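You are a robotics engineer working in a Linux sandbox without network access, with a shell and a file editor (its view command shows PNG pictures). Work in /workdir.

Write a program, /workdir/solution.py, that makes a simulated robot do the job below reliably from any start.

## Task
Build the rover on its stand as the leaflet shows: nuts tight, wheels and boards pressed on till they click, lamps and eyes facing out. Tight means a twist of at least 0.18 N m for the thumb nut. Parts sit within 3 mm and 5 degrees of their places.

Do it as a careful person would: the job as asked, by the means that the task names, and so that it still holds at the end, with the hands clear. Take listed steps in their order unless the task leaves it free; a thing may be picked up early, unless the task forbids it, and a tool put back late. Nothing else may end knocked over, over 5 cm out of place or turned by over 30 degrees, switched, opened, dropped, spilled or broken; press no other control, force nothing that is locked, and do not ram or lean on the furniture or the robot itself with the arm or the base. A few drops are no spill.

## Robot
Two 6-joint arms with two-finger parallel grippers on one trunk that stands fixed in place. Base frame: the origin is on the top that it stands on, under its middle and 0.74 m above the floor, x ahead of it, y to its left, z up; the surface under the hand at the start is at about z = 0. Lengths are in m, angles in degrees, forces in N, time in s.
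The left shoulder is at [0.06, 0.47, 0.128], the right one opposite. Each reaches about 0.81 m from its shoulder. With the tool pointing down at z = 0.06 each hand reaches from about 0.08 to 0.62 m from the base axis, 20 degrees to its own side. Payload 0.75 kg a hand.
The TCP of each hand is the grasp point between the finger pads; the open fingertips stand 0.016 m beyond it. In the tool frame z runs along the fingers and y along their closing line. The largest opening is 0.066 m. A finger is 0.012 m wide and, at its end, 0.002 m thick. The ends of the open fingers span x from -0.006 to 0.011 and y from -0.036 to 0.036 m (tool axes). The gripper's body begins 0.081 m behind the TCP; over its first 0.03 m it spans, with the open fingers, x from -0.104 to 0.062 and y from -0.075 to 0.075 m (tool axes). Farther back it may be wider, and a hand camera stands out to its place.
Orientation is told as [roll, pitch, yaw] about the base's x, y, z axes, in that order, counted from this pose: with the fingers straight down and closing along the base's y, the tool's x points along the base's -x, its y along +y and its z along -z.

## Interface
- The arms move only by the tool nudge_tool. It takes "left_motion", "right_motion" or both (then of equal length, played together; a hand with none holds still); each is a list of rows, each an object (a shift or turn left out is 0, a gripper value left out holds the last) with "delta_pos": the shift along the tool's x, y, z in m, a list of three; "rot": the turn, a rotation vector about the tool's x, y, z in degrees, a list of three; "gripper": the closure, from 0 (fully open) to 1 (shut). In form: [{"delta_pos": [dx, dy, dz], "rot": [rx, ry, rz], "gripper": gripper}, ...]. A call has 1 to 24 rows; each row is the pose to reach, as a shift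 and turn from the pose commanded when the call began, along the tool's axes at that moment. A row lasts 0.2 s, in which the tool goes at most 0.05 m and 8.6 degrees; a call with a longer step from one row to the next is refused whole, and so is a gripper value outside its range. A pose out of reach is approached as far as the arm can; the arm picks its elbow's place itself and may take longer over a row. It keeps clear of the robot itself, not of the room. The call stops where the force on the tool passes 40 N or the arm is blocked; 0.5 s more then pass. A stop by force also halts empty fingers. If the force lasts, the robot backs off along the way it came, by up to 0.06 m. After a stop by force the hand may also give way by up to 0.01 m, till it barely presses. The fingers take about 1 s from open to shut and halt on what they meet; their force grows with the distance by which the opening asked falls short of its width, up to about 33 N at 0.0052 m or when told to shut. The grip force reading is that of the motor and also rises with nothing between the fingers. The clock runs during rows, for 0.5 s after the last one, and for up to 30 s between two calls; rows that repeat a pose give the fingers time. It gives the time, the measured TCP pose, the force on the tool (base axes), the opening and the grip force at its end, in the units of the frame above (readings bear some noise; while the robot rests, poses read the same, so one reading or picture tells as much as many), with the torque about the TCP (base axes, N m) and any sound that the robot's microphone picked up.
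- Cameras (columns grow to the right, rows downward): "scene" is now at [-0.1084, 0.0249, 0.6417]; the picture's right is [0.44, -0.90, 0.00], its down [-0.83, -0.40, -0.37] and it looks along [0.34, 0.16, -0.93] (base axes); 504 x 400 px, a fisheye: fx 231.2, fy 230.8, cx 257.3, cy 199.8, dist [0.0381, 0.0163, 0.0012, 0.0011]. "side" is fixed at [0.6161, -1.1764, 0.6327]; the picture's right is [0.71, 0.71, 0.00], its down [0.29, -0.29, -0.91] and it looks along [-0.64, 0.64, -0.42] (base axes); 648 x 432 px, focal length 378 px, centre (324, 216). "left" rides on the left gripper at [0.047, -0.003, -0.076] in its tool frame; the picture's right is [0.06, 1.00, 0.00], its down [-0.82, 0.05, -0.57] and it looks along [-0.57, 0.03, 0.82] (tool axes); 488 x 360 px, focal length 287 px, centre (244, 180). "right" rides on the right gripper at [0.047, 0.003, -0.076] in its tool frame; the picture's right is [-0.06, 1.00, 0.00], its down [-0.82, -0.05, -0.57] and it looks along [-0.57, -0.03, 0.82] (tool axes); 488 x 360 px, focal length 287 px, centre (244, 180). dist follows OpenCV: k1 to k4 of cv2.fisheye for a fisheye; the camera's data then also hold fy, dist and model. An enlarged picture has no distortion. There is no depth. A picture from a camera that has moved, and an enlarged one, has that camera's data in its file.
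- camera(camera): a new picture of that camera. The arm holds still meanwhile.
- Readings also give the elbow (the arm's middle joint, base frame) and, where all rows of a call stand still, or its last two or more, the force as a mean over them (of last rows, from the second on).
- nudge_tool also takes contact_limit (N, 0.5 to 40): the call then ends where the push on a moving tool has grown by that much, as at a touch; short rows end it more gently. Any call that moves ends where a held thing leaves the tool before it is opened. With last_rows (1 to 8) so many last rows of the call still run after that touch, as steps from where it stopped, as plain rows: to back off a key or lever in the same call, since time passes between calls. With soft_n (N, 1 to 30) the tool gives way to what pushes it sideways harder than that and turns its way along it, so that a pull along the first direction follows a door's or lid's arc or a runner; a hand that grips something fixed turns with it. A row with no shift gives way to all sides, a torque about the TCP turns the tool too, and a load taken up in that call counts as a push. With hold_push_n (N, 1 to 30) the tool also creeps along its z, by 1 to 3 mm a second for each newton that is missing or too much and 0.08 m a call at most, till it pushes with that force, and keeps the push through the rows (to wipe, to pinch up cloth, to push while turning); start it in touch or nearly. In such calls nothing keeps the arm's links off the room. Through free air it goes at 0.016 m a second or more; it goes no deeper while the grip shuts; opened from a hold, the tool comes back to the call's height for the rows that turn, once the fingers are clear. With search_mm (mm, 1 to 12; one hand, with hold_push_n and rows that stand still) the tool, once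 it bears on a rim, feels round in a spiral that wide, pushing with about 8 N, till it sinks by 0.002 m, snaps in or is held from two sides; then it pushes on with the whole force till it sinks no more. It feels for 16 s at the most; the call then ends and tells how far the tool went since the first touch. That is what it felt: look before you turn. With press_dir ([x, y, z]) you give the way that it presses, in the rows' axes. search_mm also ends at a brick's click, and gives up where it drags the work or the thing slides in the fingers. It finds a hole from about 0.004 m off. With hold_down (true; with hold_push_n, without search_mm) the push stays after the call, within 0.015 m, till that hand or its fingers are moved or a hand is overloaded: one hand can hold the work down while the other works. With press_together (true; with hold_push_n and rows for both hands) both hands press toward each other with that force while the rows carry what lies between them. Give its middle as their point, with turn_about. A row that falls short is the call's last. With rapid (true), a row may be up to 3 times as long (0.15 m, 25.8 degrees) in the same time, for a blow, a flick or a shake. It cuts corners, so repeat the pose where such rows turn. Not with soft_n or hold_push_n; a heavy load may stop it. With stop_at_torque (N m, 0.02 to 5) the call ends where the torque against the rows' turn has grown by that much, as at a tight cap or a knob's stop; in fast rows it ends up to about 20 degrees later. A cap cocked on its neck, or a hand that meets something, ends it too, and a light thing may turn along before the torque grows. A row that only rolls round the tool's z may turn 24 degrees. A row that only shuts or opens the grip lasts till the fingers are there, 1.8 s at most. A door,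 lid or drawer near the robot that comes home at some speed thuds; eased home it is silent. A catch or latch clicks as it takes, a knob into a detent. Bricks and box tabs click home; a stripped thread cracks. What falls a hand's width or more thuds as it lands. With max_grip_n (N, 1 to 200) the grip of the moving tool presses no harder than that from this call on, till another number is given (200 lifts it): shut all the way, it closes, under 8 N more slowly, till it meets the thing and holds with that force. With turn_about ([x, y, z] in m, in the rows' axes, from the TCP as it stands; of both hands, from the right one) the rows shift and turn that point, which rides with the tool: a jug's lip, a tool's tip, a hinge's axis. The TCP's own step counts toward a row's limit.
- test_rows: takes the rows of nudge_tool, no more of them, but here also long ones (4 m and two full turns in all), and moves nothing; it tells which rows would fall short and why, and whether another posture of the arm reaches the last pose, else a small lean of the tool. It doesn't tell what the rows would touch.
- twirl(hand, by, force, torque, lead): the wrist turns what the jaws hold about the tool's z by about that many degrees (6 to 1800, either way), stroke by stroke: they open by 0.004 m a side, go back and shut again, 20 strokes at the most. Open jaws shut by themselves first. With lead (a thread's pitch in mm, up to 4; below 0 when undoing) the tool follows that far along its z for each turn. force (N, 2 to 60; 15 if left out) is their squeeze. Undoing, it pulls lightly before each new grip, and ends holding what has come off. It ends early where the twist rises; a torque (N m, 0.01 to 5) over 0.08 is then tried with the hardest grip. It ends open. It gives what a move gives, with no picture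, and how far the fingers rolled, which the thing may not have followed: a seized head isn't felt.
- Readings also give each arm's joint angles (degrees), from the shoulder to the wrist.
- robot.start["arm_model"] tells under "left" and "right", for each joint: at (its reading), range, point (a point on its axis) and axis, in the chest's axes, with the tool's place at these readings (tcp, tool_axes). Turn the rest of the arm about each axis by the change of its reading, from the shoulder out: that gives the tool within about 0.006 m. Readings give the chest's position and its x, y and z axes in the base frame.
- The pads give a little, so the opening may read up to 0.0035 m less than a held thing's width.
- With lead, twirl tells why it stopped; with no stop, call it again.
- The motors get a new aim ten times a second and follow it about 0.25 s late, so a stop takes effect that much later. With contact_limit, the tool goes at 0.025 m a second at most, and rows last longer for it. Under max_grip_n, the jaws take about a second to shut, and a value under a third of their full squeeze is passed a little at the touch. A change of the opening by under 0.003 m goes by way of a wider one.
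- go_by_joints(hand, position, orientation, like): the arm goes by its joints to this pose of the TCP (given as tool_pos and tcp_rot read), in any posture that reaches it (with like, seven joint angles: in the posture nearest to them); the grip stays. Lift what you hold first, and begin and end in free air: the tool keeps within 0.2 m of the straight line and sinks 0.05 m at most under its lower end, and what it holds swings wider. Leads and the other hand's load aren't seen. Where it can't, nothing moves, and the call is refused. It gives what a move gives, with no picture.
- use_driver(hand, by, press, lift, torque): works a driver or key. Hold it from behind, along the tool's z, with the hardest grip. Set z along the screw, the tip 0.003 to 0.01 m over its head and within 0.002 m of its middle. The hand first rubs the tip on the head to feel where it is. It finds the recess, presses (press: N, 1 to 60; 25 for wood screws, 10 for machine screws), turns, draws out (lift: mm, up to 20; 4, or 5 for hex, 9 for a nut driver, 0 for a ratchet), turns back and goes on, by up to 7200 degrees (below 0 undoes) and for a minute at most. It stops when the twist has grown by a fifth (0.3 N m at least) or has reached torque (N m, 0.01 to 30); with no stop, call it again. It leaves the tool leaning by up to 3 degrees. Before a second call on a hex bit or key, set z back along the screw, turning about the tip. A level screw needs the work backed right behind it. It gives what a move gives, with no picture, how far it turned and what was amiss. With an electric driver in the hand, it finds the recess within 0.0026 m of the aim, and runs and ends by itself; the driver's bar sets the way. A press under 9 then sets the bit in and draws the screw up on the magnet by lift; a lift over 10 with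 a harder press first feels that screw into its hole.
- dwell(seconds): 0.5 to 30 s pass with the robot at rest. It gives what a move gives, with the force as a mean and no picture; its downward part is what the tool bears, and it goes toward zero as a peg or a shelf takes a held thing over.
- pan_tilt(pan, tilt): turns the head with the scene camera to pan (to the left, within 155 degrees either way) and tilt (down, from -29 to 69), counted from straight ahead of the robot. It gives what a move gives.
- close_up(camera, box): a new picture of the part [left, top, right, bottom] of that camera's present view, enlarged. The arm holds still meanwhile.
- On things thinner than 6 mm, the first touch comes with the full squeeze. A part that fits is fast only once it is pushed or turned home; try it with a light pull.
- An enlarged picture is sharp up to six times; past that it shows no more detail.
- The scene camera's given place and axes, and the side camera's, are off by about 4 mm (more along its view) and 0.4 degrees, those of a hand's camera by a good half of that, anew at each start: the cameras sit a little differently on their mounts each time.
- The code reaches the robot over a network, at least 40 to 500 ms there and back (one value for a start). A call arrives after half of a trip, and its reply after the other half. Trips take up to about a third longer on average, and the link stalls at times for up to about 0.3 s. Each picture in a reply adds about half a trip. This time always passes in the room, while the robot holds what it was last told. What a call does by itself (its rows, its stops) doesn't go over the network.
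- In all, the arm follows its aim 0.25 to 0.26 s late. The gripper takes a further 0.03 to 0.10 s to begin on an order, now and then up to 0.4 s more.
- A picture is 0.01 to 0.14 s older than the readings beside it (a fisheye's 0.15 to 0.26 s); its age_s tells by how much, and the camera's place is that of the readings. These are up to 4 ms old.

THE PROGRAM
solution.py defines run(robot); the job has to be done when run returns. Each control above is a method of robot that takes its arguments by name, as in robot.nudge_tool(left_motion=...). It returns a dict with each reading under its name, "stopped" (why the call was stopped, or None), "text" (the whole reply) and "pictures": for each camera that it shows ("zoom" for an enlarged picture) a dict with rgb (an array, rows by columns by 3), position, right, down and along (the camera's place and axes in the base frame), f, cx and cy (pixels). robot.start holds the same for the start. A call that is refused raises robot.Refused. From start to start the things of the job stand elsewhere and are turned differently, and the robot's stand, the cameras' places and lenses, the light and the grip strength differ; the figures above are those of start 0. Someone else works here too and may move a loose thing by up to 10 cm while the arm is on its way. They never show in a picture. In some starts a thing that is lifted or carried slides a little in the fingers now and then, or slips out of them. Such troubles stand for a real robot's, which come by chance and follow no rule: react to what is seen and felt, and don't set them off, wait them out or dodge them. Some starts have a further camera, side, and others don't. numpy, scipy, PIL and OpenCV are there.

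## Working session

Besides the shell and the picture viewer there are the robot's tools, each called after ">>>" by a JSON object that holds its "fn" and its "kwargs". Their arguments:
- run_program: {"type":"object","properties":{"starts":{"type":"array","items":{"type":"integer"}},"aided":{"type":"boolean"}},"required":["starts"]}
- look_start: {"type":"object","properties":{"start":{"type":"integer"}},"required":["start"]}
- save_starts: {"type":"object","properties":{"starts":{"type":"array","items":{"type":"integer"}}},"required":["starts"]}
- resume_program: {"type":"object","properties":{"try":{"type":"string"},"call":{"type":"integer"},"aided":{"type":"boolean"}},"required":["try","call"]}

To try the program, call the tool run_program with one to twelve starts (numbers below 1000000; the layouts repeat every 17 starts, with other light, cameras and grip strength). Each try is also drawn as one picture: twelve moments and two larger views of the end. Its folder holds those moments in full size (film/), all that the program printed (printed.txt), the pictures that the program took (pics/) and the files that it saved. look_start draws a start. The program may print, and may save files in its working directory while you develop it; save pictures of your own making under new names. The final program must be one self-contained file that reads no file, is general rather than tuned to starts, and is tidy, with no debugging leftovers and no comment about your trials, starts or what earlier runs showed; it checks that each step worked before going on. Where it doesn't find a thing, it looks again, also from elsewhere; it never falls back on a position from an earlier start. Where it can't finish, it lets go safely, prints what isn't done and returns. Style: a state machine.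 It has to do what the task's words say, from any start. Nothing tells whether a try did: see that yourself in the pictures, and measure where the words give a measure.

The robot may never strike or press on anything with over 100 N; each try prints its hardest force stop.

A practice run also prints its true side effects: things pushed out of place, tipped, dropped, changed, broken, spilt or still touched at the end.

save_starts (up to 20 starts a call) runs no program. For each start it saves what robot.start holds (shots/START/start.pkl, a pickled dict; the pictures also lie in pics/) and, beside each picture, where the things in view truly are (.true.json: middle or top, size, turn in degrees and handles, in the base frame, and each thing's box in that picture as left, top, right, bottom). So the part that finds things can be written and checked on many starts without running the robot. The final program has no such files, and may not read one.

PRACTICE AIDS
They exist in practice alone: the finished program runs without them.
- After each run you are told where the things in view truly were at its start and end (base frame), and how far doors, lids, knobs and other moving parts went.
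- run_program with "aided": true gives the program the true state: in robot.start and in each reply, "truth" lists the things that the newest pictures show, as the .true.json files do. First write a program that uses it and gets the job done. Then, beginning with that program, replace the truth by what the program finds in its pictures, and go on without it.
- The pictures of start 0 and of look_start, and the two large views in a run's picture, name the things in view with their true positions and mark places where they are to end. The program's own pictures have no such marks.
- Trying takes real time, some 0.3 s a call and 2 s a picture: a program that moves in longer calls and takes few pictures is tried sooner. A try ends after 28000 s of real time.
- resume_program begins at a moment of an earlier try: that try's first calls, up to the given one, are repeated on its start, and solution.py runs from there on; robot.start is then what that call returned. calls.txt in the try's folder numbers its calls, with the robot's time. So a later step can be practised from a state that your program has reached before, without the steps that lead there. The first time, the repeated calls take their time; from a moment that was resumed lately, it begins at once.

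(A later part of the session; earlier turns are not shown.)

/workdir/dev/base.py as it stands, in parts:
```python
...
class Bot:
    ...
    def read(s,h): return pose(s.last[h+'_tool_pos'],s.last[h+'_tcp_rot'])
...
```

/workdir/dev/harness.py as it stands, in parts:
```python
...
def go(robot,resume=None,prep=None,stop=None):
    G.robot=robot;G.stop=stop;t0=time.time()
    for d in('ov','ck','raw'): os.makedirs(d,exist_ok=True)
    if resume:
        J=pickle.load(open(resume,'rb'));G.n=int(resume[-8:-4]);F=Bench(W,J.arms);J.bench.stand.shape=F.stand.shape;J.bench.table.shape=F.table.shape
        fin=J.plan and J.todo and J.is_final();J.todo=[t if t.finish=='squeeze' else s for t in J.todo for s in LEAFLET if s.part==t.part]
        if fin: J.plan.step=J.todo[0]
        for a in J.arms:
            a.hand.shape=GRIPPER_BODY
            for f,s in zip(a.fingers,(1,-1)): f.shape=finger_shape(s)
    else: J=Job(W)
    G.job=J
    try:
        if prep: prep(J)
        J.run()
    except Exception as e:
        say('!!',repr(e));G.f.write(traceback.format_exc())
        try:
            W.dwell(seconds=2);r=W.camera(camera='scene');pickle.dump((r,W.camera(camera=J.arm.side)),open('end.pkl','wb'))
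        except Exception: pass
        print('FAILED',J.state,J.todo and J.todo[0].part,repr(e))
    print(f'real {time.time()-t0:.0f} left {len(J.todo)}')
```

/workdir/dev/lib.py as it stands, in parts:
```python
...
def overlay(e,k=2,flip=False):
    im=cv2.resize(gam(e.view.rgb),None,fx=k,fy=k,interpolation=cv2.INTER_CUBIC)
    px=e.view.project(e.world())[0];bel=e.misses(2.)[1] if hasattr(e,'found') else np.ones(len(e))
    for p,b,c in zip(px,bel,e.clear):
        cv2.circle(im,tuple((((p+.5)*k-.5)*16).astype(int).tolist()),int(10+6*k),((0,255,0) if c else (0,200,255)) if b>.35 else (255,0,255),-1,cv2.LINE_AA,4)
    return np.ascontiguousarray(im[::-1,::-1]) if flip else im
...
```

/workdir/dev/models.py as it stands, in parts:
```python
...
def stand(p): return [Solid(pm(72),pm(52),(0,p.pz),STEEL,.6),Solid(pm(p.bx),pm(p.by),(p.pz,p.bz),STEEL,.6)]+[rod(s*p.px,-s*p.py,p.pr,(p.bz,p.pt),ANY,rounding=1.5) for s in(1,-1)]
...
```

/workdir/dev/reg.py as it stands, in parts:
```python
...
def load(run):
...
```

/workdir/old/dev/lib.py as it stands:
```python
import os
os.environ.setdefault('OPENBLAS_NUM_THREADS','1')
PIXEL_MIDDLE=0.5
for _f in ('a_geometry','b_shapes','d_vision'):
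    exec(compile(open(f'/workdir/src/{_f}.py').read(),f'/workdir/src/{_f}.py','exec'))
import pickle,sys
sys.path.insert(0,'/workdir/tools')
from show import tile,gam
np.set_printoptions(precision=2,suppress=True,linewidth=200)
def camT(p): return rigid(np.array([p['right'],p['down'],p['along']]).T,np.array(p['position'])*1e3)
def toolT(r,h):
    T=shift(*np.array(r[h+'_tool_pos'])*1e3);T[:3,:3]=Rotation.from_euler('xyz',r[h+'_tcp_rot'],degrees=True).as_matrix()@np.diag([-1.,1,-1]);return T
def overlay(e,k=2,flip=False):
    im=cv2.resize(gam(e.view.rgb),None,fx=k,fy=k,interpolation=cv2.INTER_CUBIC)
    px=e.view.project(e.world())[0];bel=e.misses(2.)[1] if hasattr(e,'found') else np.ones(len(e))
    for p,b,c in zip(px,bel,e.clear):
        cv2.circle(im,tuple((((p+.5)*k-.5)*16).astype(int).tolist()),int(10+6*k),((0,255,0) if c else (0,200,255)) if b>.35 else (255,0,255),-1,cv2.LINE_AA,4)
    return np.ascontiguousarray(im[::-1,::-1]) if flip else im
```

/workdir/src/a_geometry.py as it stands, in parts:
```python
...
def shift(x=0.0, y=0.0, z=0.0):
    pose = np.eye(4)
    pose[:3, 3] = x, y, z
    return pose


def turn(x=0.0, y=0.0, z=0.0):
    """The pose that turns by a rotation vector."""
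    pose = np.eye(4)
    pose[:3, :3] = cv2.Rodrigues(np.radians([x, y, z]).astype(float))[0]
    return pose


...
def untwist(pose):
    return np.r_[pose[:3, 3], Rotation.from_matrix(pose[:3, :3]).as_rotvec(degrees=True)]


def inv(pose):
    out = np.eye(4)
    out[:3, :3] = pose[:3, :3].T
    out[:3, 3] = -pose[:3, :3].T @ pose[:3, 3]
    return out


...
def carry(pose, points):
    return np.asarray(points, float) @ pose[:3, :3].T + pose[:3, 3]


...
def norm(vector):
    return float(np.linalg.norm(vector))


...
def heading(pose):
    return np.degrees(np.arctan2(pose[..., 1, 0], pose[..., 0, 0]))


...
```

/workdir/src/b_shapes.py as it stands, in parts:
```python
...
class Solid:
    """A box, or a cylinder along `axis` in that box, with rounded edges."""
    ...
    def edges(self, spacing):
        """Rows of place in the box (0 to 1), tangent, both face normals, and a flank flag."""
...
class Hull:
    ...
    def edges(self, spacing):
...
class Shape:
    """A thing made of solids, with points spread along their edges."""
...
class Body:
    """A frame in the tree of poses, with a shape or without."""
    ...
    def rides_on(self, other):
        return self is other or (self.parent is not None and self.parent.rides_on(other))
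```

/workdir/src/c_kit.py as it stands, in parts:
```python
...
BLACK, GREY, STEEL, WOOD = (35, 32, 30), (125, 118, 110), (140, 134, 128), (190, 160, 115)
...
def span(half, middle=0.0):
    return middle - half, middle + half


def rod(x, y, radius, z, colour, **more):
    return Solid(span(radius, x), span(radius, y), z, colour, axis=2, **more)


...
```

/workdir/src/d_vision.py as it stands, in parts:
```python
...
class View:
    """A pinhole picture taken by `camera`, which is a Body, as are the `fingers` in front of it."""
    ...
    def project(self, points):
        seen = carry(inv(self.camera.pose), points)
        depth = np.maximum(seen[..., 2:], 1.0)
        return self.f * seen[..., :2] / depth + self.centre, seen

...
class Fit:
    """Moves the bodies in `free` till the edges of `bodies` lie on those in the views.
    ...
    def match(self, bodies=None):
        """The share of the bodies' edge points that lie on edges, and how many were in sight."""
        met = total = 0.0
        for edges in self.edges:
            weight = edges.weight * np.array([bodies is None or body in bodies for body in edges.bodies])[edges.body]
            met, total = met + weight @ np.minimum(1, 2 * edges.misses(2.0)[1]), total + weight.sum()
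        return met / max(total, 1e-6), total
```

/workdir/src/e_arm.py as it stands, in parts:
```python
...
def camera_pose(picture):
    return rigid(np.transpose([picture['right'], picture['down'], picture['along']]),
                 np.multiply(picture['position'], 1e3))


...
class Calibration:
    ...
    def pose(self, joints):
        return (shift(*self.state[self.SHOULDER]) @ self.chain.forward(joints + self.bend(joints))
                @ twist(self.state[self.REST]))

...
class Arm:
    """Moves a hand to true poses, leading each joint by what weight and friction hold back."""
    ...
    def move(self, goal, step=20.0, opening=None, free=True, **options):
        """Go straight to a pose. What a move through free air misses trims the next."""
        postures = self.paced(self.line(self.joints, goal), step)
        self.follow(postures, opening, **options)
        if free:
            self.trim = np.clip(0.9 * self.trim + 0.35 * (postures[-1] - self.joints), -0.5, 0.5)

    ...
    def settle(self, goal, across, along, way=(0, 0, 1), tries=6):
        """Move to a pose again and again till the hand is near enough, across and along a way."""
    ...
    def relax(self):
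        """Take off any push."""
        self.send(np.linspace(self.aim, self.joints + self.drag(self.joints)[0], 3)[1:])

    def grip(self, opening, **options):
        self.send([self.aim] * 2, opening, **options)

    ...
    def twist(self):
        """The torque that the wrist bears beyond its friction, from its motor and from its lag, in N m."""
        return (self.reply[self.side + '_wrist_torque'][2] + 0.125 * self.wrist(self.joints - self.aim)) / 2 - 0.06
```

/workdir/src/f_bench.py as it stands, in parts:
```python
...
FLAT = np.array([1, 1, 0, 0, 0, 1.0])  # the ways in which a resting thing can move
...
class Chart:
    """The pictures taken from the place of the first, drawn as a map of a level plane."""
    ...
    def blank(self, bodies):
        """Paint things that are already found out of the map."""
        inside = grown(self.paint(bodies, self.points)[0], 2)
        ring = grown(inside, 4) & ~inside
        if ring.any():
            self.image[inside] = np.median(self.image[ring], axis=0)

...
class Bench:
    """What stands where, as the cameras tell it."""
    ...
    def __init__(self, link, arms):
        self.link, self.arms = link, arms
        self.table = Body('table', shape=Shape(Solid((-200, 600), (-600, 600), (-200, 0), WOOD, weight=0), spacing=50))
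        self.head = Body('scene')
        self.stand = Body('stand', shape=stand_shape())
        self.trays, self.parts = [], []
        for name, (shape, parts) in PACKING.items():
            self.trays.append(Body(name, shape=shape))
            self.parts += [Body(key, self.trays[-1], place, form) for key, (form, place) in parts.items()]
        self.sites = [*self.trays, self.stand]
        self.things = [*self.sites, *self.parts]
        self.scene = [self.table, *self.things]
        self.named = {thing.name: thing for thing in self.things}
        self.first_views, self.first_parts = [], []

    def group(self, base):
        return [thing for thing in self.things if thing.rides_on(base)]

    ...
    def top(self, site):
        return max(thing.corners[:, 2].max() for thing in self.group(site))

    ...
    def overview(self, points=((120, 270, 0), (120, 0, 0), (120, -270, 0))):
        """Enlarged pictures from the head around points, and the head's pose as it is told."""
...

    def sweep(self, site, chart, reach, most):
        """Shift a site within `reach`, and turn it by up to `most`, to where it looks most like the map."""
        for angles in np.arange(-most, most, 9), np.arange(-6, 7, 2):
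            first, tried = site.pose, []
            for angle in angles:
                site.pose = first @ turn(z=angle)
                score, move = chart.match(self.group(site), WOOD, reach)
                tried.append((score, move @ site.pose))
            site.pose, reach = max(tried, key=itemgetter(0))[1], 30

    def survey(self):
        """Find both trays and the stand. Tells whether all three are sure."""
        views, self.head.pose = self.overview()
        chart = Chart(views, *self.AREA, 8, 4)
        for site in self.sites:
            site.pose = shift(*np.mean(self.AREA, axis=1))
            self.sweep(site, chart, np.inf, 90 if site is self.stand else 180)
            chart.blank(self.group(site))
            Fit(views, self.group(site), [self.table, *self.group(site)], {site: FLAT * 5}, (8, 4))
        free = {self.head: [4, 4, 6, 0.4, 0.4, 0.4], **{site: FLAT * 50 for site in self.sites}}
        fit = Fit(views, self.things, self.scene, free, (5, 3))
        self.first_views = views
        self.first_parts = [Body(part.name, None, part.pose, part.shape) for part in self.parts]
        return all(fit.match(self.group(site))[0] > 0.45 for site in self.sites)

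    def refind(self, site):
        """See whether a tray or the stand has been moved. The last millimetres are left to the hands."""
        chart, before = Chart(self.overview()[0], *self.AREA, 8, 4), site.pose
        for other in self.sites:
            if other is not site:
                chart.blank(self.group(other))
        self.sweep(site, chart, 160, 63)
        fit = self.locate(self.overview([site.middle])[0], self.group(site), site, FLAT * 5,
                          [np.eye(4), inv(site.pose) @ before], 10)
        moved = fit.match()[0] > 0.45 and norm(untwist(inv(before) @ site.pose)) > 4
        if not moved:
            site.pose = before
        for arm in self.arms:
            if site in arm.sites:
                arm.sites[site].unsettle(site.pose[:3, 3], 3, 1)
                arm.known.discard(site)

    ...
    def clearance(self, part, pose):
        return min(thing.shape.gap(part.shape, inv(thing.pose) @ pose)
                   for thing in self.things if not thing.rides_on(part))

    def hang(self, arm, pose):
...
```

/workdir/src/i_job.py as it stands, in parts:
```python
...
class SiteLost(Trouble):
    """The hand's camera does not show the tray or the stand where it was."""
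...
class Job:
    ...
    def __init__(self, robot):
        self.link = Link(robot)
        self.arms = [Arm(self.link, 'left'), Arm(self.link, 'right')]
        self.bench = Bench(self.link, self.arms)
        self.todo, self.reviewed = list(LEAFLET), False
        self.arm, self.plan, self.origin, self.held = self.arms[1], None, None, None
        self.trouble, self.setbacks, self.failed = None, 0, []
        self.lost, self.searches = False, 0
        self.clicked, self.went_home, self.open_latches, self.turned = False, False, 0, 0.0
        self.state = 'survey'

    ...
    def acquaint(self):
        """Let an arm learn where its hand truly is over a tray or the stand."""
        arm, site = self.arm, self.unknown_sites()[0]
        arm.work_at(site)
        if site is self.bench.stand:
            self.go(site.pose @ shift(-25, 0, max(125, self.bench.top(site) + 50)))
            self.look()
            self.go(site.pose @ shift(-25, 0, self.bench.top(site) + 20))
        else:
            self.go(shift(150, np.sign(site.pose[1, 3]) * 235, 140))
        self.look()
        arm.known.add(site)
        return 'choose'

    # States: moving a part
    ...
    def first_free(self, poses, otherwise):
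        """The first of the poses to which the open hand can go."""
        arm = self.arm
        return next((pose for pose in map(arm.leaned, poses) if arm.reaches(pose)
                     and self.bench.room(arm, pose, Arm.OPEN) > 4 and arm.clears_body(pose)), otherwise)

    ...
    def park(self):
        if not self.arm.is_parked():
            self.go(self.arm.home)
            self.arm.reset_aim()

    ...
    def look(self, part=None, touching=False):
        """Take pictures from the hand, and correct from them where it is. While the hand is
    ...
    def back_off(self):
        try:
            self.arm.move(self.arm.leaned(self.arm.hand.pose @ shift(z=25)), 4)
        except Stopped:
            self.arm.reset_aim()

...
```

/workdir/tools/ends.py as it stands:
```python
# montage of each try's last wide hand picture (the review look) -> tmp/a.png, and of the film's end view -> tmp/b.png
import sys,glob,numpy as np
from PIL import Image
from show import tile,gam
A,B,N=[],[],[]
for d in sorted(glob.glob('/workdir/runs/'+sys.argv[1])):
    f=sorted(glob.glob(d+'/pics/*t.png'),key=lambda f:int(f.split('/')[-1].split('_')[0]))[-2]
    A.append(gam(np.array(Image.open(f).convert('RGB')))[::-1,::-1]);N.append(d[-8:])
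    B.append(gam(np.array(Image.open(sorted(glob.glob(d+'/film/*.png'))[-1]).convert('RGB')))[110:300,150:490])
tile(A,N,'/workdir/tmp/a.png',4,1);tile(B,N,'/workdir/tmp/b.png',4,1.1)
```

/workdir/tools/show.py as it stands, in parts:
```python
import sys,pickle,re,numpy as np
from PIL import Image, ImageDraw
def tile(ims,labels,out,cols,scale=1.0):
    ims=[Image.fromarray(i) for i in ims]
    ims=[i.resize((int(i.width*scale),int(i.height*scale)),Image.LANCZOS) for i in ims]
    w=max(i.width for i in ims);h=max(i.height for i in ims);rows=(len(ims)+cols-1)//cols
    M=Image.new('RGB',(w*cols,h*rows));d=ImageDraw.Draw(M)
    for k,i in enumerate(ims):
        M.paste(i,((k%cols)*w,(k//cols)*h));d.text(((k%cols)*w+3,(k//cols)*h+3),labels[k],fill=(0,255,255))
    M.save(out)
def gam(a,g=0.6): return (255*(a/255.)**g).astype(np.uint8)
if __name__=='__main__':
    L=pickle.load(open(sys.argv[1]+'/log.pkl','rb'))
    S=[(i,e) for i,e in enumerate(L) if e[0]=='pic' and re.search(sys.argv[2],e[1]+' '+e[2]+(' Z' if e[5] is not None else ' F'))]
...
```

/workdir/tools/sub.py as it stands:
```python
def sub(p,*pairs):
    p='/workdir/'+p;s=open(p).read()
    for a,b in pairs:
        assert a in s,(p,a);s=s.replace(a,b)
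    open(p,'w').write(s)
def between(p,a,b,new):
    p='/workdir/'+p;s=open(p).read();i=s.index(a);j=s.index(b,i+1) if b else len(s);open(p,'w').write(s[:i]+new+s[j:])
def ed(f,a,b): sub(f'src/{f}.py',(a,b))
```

View /workdir/tmp/a.png

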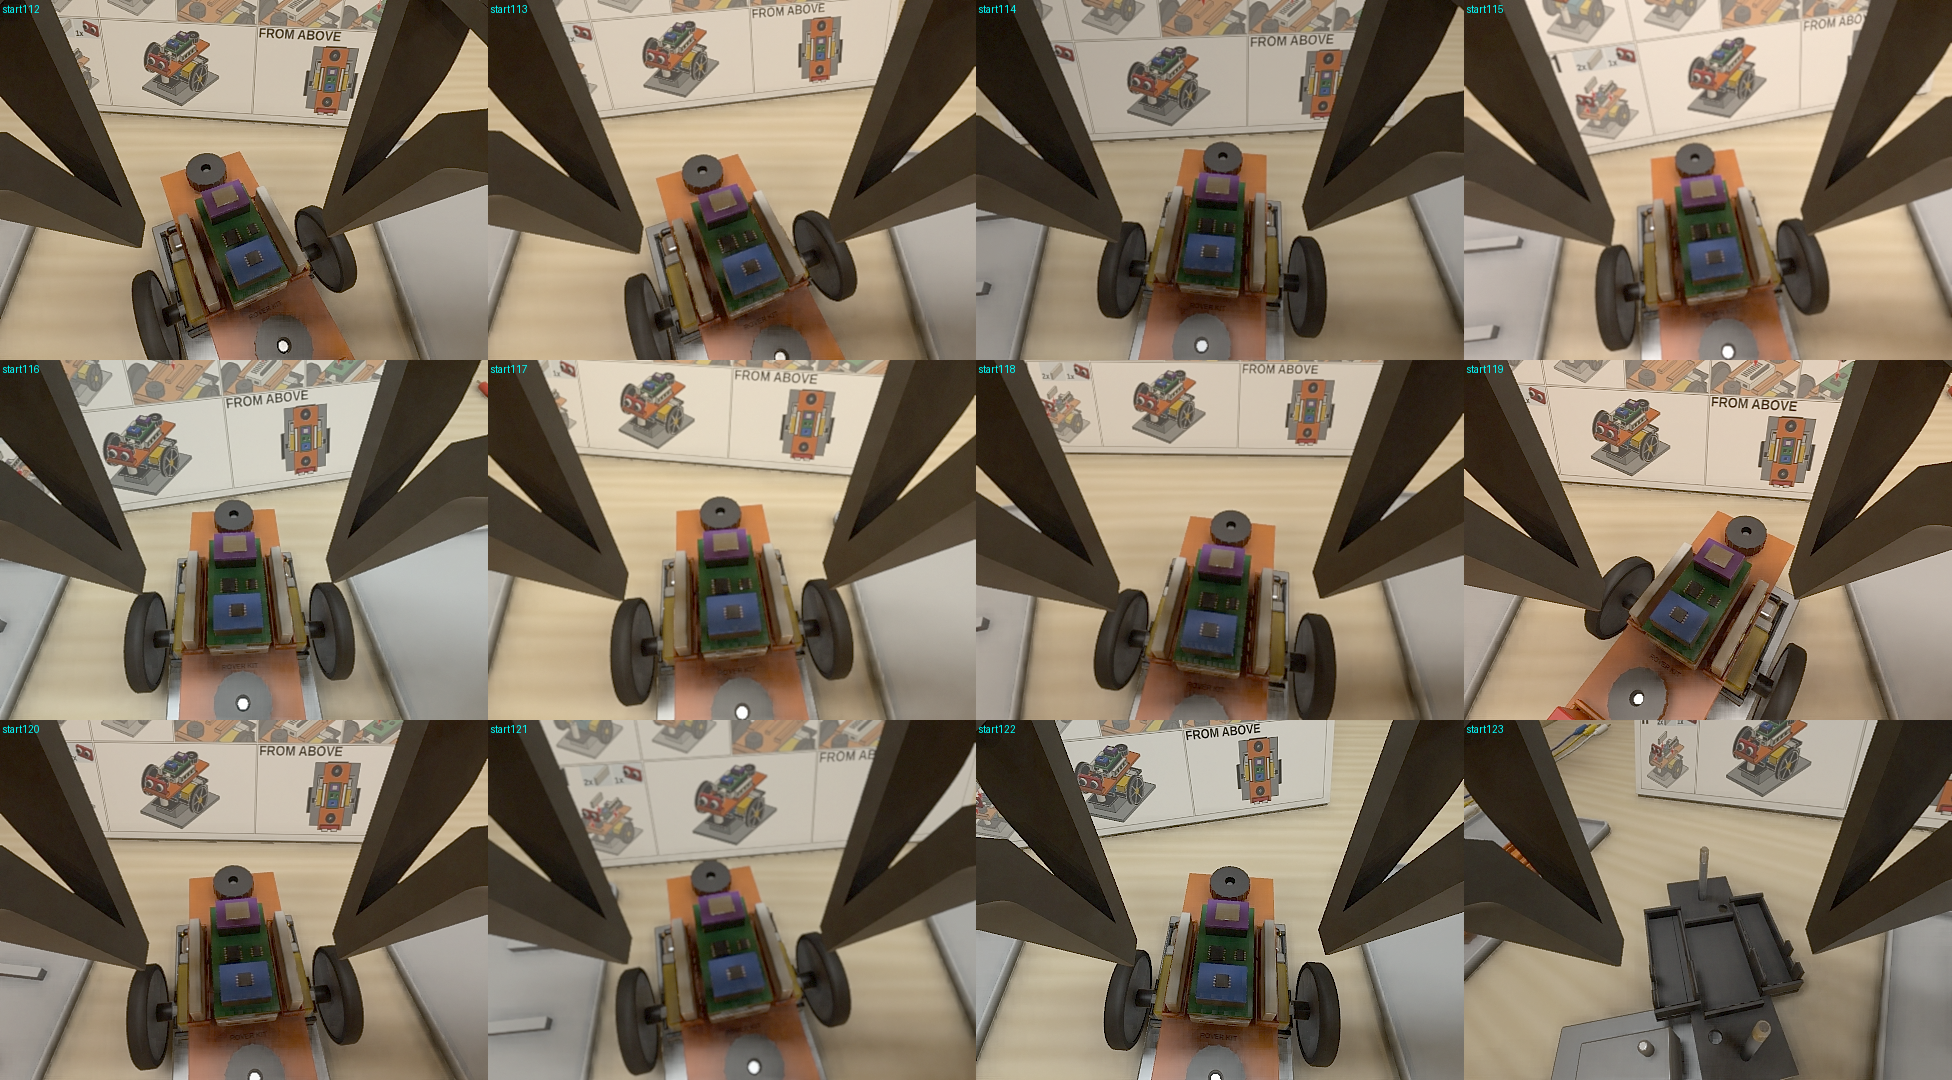

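```bash
cd /workdir; sed -n '/def stand_shape/,/^$/p' src/c_kit.py; cd dev; cat > refind.py <<'EOF'
# replays survey + first refind from a run's saved pictures
from lib import *
import json
from PIL import Image
class L:
    def __init__(s,run):
        fs=sorted(glob.glob(f'/workdir/runs/{run}/pics/*.json'),key=lambda f:int(f.split('/')[-1].split('_')[0]));s.q=[];on=False
        for f in fs:
            n=f.split('/')[-1]
            if n.startswith('000') or 'true' in n: continue
            if 'zoom' not in n: on='scene' in n
            if on: s.q.append(f)
    def call(s,c,**k):
        f=s.q.pop(0);p=json.load(open(f));p['rgb']=np.array(Image.open(f[:-5]+'.png').convert('RGB'))
        return {'pictures':{'scene':p,'zoom':p}}
B=Bench(L(sys.argv[1]),[]);print(B.survey(),B.stand.pose[:3,3],heading(B.stand.pose));ims=[]
sw=Bench.sweep
def sweep(s,site,chart,*a):
    sw(s,site,chart,*a);print('sweep',site.pose[:3,3],heading(site.pose),chart.match(s.group(site),WOOD,5)[0]);ims.append(cv2.resize(gam(chart.image.astype(np.uint8))[::-1,::-1],None,fx=2,fy=2))
Bench.sweep=sweep
lo=Bench.locate
def locate(s,*a,**k):
    f=lo(s,*a,**k);print('locate',s.stand.pose[:3,3],heading(s.stand.pose),f.match());ims.append(overlay(f.edges[0],1));return f
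Bench.locate=locate
B.refind(B.stand);print(B.stand.pose[:3,3],heading(B.stand.pose))
tile(ims,['']*len(ims),'/workdir/tmp/a.png',len(ims))
EOF
python3 refind.py 034_start123
```

```text
def stand_shape():
    return Shape(Solid(span(72), span(52), (0, 7.6), STEEL, 0.6), Solid(span(52), span(24), (7.6, 31), STEEL, 0.9),
                 *(rod(42 * s, -13 * s, 3, (31, 39), ANY, rounding=1.5) for s in (1, -1)))

True [149.48 -36.85   0.  ] 31.200848008253793
sweep [-5.73  1.44  0.  ] 2.2008480082537933 0.42327246
locate [-5.91  0.85  0.  ] 2.0447339502049244 (np.float64(0.185773130228805), np.float64(162.7930239819475))
[149.48 -36.85   0.  ] 31.20084800825379
```

View /workdir/tmp/a.png

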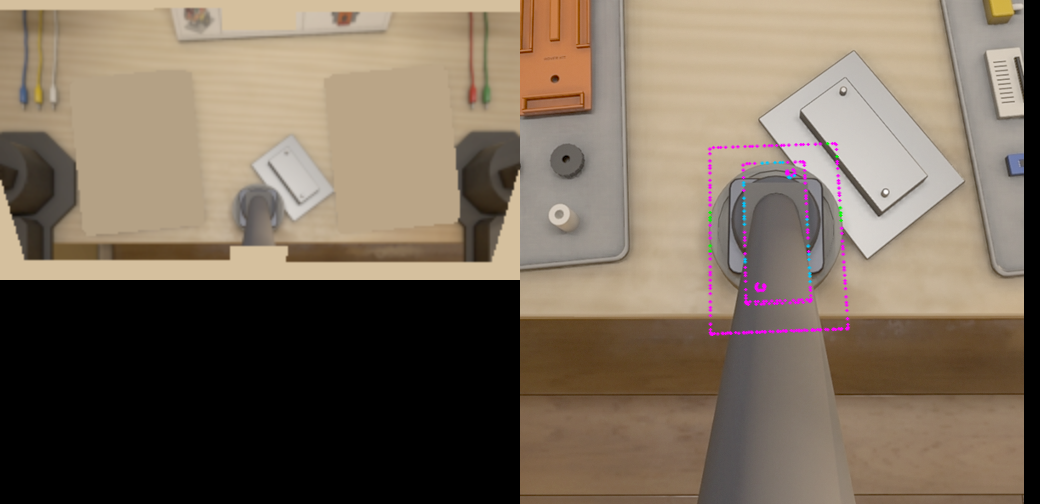

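```bash
cd /workdir; sed -n 1,30p src/c_kit.py; sed -n '/^def tray_shape/,$p' src/c_kit.py; cd dev; cat > margin.py <<'EOF'
from lib import *
exec(open('refind.py').read().split('B=Bench')[0])
MAST=Body('mast',shape=Shape(rod(0,0,52,(0,25),GREY),Solid((-140,0),span(35),(0,25),GREY)))
def scores(B,chart,tag):
    true=B.stand.pose;out=[]
    for t in B.trays: chart.blank(B.group(t))
    for mast in 0,1:
        if mast: chart.blank([MAST])
        for k in 1,.8,.65:
            g=np.multiply(WOOD,k);B.stand.pose=true;s=chart.match([B.stand],g,8)[0]
            c2=copy.deepcopy(chart);c2.blank([B.stand]);o=[]
            for a in range(-90,90,15):
                B.stand.pose=shift(140,0)@turn(z=a);sc,m=c2.match([B.stand],g,np.inf);o.append((sc,tuple((m@B.stand.pose)[:2,3].round().astype(int).tolist())))
            out.append('%.2f/%.2f%s'%(s,max(o)[0],max(o)[1] if k!=.8 else ''))
    B.stand.pose=true;print(tag,*out,flush=True)
for d in sorted(glob.glob('/workdir/runs/034_start*')):
    B=Bench(L(d.split('/')[-1]),[]);B.survey();scores(B,Chart(B.first_views,*B.AREA,8,4),d[-3:])
V=B.overview()[0];B.stand.pose=shift(63,-68)@turn(z=37);print(Fit(V,[B.stand],B.scene,{B.stand:FLAT*5},(8,4)).match());scores(B,Chart(V,*B.AREA,8,4),'moved')
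EOF
timeout 550 python3 margin.py
```

```text
# ---------------------------------------------------------------- the kit
# A part's frame lies in the middle of its underside; x points to the rover's rear.

BLACK, GREY, STEEL, WOOD = (35, 32, 30), (125, 118, 110), (140, 134, 128), (190, 160, 115)
ORANGE, YELLOW, WHITE, GREEN = (180, 80, 30), (190, 145, 20), (190, 175, 155), (35, 85, 40)
BLUE, PURPLE, TEAL, RED, ANY = (45, 70, 140), (90, 45, 115), (45, 95, 115), (160, 35, 28), (np.nan,) * 3
TRAY_FLOOR = 4.0
LARGE = 120.0  # a part of this size fills a hand's picture


def span(half, middle=0.0):
    return middle - half, middle + half


def rod(x, y, radius, z, colour, **more):
    return Solid(span(radius, x), span(radius, y), z, colour, axis=2, **more)


def axle(x, z, radius, y, colour, **more):
    return Solid(span(radius, x), y, span(radius, z), colour, axis=1, **more)


def hole(x, y, radius, z):
    return rod(x, y, radius, (z - 0.05, z + 0.02), ANY, weight=0.5)


def finger_shape(side):
    def level(z, bulge=0.0):
def tray_shape(x, y, holders, weight):
    rims = [Solid((x[0] + 10, x[1] - 10), side, (0, 12), GREY, 1, 0.3) for side in ((y[0], y[0] + 3), (y[1] - 3, y[1]))]
    rims += [Solid(side, (y[0] + 10, y[1] - 10), (0, 12), GREY, 1, 0.3)
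             for side in ((x[0], x[0] + 3), (x[1] - 3, x[1]))]
    return Shape(Solid(x, y, (0, TRAY_FLOOR), GREY, weight=0), *rims,
                 *(Solid(hx, hy, (TRAY_FLOOR, top), GREY, weight=weight) for hx, hy, top in holders), spacing=4.0)


GRIPPER_BODY = Shape(Solid((-59, 62), span(80), (93, 130), BLACK),
                     Solid((62, 107), span(35), (93, 130), BLACK), spacing=12.0)
BATTERY = Shape(Solid(span(28.9), span(16.9), (0, 29.9), TEAL, 2))
SPACER = Shape(rod(0, 0, 8.03, (0, 34), WHITE), hole(0, 0, 3.4, 34), hole(0, 0, 3.4, 0), spacing=1.0)
NUT = Shape(rod(0, 0, 12.8, (13, 14), BLACK), rod(0, 0, 12.8, (4, 13), BLACK, weight=0.2),
            rod(0, 0, 7, (0, 4), BLACK), hole(0, 0, 3.25, 14), hole(0, 0, 3.25, 0), spacing=1.0)
BLUE_BOARD = small_board_shape(BLUE, Solid(span(2.9), span(2.9), (11, 12), BLACK, weight=0.5))
PURPLE_BOARD = small_board_shape(PURPLE, Solid(span(4.7), span(5.8), (11, 13.3), ANY, 0.3))

# How the kit is packed: each tray's shape, and its parts with their shapes and places.
PACKING = {
    'frame tray': (tray_shape((-198.1, 96.2), (-157.3, 67.1), (
        (span(4, 23), span(30), 21.7), (span(4, -27), span(30), 21.7),
        (span(4, 39), span(24, -103), 13.7), (span(4, -25), span(24, -103), 13.7),
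        (span(2.3, -167), span(2.3, -61), 12), (span(2.3, -167), span(2.3, -113), 12)), 0.01), {
        'chassis': (chassis_shape(), shift(-3, 0, 21.7)),
        'deck': (deck_shape(), shift(5, -103, 13.7)),
        'battery': (BATTERY, shift(-143, 17, 4)),
        'front nut': (NUT, shift(-119, -61, 4)),
        'rear nut': (NUT, shift(-119, -113, 4)),
        'front spacer': (SPACER, shift(-167, -61, 4)),
        'rear spacer': (SPACER, shift(-167, -113, 4))}),
    'electronics tray': (tray_shape((-156.5, 142.2), (-184.5, 40.4), (
        (span(22, 87.1), span(6.7, -145.2), 11.7), (span(22, -2.7), span(6.7, -136.3), 11.7),
        (span(6, -118), span(29, -24), 8.4), (span(6, -118), span(29, -114), 8.4),
        (span(7, -66.8), span(25, -124), 9.8)), 1), {
        'right motor': (motor_shape(-1), shift(88, -3.5, 4)),
        'left motor': (motor_shape(1), shift(88, -77.5, 4)),
        'right wheel': (wheel_shape(), shift(87.1, -145.2, 34)),
        'left wheel': (wheel_shape(), shift(-2.7, -136.3, 34) @ turn(z=180)),
        'computer': (computer_shape(), shift(0, 0, 4)),
        'green board': (green_board_shape(), shift(0, -67, 4)),
        'blue board': (BLUE_BOARD, shift(-70, 4, 4)),
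        'purple board': (PURPLE_BOARD, shift(-70, -52, 4)),
        'right light bar': (light_bar_shape(), shift(-118, -114, 4)),
        'left light bar': (light_bar_shape(), shift(-118, -24, 4)),
        'range finder': (range_finder_shape(), shift(-66.8, -124, 4))}),
}
112 0.78/0.59(-2, 3) 0.79/0.39 0.65/0.34(50, -288) 0.78/0.46(-35, -432) 0.79/0.31 0.65/0.34(50, -288)
113 0.75/0.57(-2, -1) 0.78/0.38 0.67/0.35(14, -308) 0.75/0.44(-35, -432) 0.78/0.30 0.67/0.35(14, -308)
114 0.77/0.56(-7, -4) 0.80/0.38 0.68/0.33(42, -308) 0.77/0.42(42, -449) 0.80/0.33 0.68/0.33(42, -308)
115 0.76/0.54(-7, 0) 0.79/0.36 0.68/0.37(10, -304) 0.76/0.47(86, -449) 0.79/0.34 0.68/0.37(10, -304)
116 0.76/0.55(-6, 5) 0.76/0.36 0.62/0.34(213, 300) 0.76/0.44(82, -445) 0.76/0.30 0.62/0.34(213, 300)
117 0.76/0.56(-6, 3) 0.79/0.37 0.66/0.37(26, -292) 0.76/0.43(50, -429) 0.79/0.31 0.66/0.37(26, -292)
118 0.66/0.56(-6, 5) 0.77/0.37 0.74/0.31(30, -313) 0.70/0.43(42, -437) 0.79/0.26 0.74/0.31(30, -313)
119 0.81/0.55(-2, -1) 0.77/0.37 0.58/0.33(209, 308) 0.81/0.48(90, -445) 0.77/0.30 0.58/0.33(209, 308)
120 0.77/0.57(-2, 3) 0.79/0.38 0.67/0.35(31, -289) 0.77/0.48(94, -449) 0.79/0.30 0.67/0.35(31, -289)
121 0.80/0.55(-2, 3) 0.79/0.36 0.64/0.36(30, -296) 0.80/0.42(46, -437) 0.79/0.28 0.64/0.36(30, -296)
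122 0.72/0.59(2, 3) 0.79/0.39 0.71/0.35(26, -304) 0.72/0.46(94, -449) 0.79/0.28 0.71/0.35(26, -304)
123 0.74/0.56(-6, 1) 0.78/0.37 0.68/0.31(206, 304) 0.74/0.49(82, -449) 0.78/0.28 0.68/0.31(206, 304)
(np.float64(0.8075186222744178), np.float64(227.28650656093672))
moved 0.39/0.52(-14, 8) 0.58/0.34 0.67/0.31(15, -297) 0.55/0.49(82, -449) 0.68/0.28 0.70/0.31(15, -297)
```

```bash
cd /workdir
cd dev; python3 - <<'EOF'
from lib import *
import json
from PIL import Image
ims=[]
for r in '123','119','117':
    try: p=json.load(open(f'../runs/034_start{r}/pics/000_side.json'))
    except Exception: continue
    im=gam(np.array(Image.open(f'../runs/034_start{r}/pics/000_side.png').convert('RGB')));p['rgb']=im
    v=View(p,Body('c',None,camera_pose(p)));im=cv2.resize(im,None,fx=2,fy=2)
    for x in 350,400,450:
        for z in 0,100,200,300:
            q=v.project(np.array([x,-255.,z]))[0]*2;cv2.circle(im,tuple(q.astype(int).tolist()),3,(0,255,0),-1)
    ims.append(im[150:550,600:1100])
tile(ims,['']*len(ims),'../tmp/a.png',3)
EOF
```

```text
(no output)
```

View /workdir/tmp/a.png

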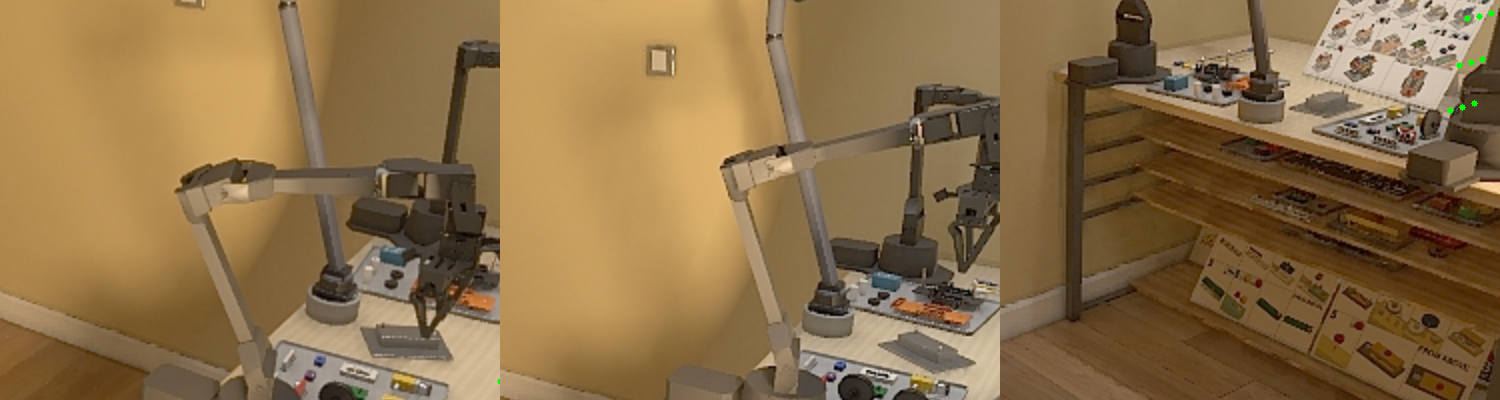

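```bash
cd /workdir; cp -r src old/src_034; cd tools; cat > /tmp/e.py <<'EOF'
from sub import *
ed('f_bench','''        self.head = Body('scene')
''','''        self.head = Body('scene')
        self.mast = Body('foot of the mast', shape=Shape(rod(0, 0, 46, (0, 60), GREY), spacing=6))
''')
ed('f_bench','''        self.first_views, self.first_parts = [], []
''','''        self.first_views, self.first_parts, self.missing = [], [], set()
''')
ed('f_bench','''        """Shift a site within `reach`, and turn it by up to `most`, to where it looks most like the map."""
''','''        """Shift a site within `reach`, and turn it by up to `most`, to where it looks most like the map.
        The stand shines, so that the table is darker beside it."""
        ground = np.multiply(WOOD, 0.8 if site is self.stand else 1)
''')
ed('f_bench','chart.match(self.group(site), WOOD, reach)','chart.match(self.group(site), ground, reach)')
ed('f_bench','''    def sweep(self''','''    def chart(self, views):
        """A map of the whole bench without the robot's mast."""
        chart = Chart(views, *self.AREA, 8, 4)
        chart.blank([self.mast])
        return chart

    def sweep(self''')
ed('f_bench','''        chart = Chart(views, *self.AREA, 8, 4)
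        for site in self.sites:''','''        chart = self.chart(views)
        for site in self.sites:''')
ed('f_bench','Chart(self.overview()[0], *self.AREA, 8, 4), site.pose','self.chart(self.overview()[0]), site.pose')
ed('f_bench','''        moved = fit.match()[0] > 0.45 and norm(untwist(inv(before) @ site.pose)) > 4
        if not moved:
            site.pose = before
''','''        self.missing = self.missing - {site} if fit.match()[0] > 0.45 else self.missing | {site}
        if site in self.missing or norm(untwist(inv(before) @ site.pose)) < 4:
            site.pose = before
''')
ed('f_bench','''                   for thing in self.things if not thing.rides_on(part))
''','''                   for thing in (self.mast, *self.things) if not thing.rides_on(part))

    def roomier(self):
        """If the bare stand leaves a hand too little room between the mast and the rover's sides or front,
        the best free pose for it that is only 40 mm away and turned by 20 degrees at most."""
        def berth(pose):
            return np.linalg.norm(carry(pose, [(-12, 65, 0), (-12, -65, 0), (-45, 0, 0)]), axis=1).min()

        if self.group(self.stand) != [self.stand] or berth(self.stand.pose) > 85:
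            return None
        poses = [shift(*40 * turn(z=way)[:2, 0]) @ self.stand.pose @ turn(z=angle)
                 for way, angle in product(range(-90, 91, 10), (0, -10, 10, -20, 20))]
        return max((pose for pose in poses if self.clearance(self.stand, pose) > 4), key=berth, default=None)
''')
ed('i_job','''            self.go(site.pose @ shift(-25, 0, max(125, self.bench.top(site) + 50)))
            self.look()
            self.go(site.pose @ shift(-25, 0, self.bench.top(site) + 20))
        else:
            self.go(shift(150, np.sign(site.pose[1, 3]) * 235, 140))
        self.look()
        arm.known.add(site)
        return 'choose'
''','''            for height in max(125, self.bench.top(site) + 50), self.bench.top(site) + 20:
                poses = [site.pose @ shift(x, 0, height) for x in (-25, 0, 25)]
                self.go(self.first_free(poses, poses[-1]))
                self.look()
        else:
            self.go(shift(150, np.sign(site.pose[1, 3]) * 235, 140))
            self.look()
        arm.known.add(site)
        cramped = site is self.bench.stand and not self.slid and self.bench.roomier() is not None
        return 'make_room' if cramped else 'choose'

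    def make_room(self):
        """Take the stand by its block and slide it a little away from the mast. This is done only once."""
        arm, stand, goal = self.arm, self.bench.stand, self.bench.roomier()
        holds = [stand.pose @ shift(x, 0, 18) @ turn(y=tilt) for tilt, x in product((0, 20), (10, 30))]
        hold = self.first_free(holds, holds[-1])
        self.go(shift(z=30) @ hold, Arm.OPEN)
        self.look()
        arm.move(hold, 4)
        arm.settle(hold, 1.2, 1.5, tries=3)
        arm.grip(0, max_grip_n=200)
        if abs(arm.opening - STAND_BLOCK) > 4:
            raise SiteLost('the stand is not between the fingers')
        self.slid, held = True, inv(arm.hand.pose) @ stand.pose
        arm.move(goal @ inv(held), 2, free=False)
        arm.relax()
        stand.pose = twist(untwist(arm.hand.pose @ held) * FLAT)
        arm.grip(Arm.OPEN)
        self.back_off()
        self.park()
        self.bench.refind(stand)
        return 'choose'
''')
ed('i_job','self.lost, self.searches = False, 0\n        self.clicked','self.lost, self.searches, self.slid = False, 0, False\n        self.clicked')
ed('c_kit','TRAY_FLOOR = 4.0\n','TRAY_FLOOR = 4.0\nSTAND_BLOCK = 48.0  # the width of the block that bears the chassis\n')
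ed('c_kit','(0, 7.6), STEEL, 0.6), Solid(span(52), span(24), (7.6, 31)','(0, 7.6), STEEL, 0.6),\n                 Solid(span(52), span(STAND_BLOCK / 2), (7.6, 31)')
sub('dev/harness.py',('J.bench.table.shape=F.table.shape','J.bench.table.shape=F.table.shape;J.bench.mast=F.mast'))
sub('dev/rawlib.py',('J.bench.table.shape=F.table.shape','J.bench.table.shape=F.table.shape;J.bench.mast=F.mast'))
EOF
PYTHONPATH=. python3 /tmp/e.py; cd ../dev; python3 refind.py 034_start123; cat > cramp.py <<'EOF'
from lib import *
LAY=[(175,-45,4),(144,-21,-11),(198,-36,-34),(176,-10,4),(192,20,11),(153,-48,-7),(157,-38,31),(199,23,-11),(159,20,19),(188,-49,-8),(196,0,15),(198,17,-12),(168,-39,20),(161,-36,18),(180,4,-7),(177,8,7),(194,-44,1)]
def berth(pose): return np.linalg.norm(carry(pose,[(-12,65,0),(-12,-65,0),(-45,0,0)]),axis=1).min()
if __name__=='__main__':
    B=Bench(None,[]);B.trays[0].pose=shift(175,290);B.trays[1].pose=shift(140,-200);rng=np.random.default_rng(0);out=[];n=0
    for i in range(1500):
        x,y,h=LAY[i%17];d=rng.uniform(50,100);a=rng.uniform(0,6.28);B.stand.pose=p=shift(x+d*np.cos(a),y+d*np.sin(a))@turn(z=h+rng.uniform(-15,15))
        if B.clearance(B.stand,p)<=0.01: continue
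        n+=1
        if berth(p)<=85:
            g=B.roomier();out.append((-1 if g is None else round(berth(g)),round(berth(p)),*p[:2,3].round(),heading(p).round(),*([] if g is None else [*g[:2,3].round(),heading(g).round()])))
    print(n,len(out));out.sort()
    for o in out[:12]+out[12::12]: print(*map(int,o))
EOF
timeout 550 python3 cramp.py
```

```text
True [149.48 -36.85   0.  ] 31.197493259303407
sweep [ 65.74 -70.54   0.  ] 38.197493259303414 0.53275245
locate [ 62.59 -68.86   0.  ] 37.22625836696709 (np.float64(0.8119098001113477), np.float64(147.9786868531845))
[ 62.59 -68.86   0.  ] 37.22625836696709
928 43
114 57 77 -90 16 116 -97 -4
114 57 93 -74 27 132 -81 7
117 61 105 -67 35 144 -74 15
118 73 114 -31 -14 149 -51 6
118 77 112 46 32 152 39 42
119 74 118 10 3 156 24 -17
121 75 117 24 5 152 44 -15
121 75 117 28 11 152 48 -9
122 75 106 56 19 141 76 -1
122 75 119 6 10 159 -1 30
122 76 112 -43 -27 152 -50 -47
123 76 116 30 7 151 50 -13
123 76 120 1 7 160 -5 27
125 80 116 46 20 151 66 0
129 84 125 -20 8 164 -13 28
```

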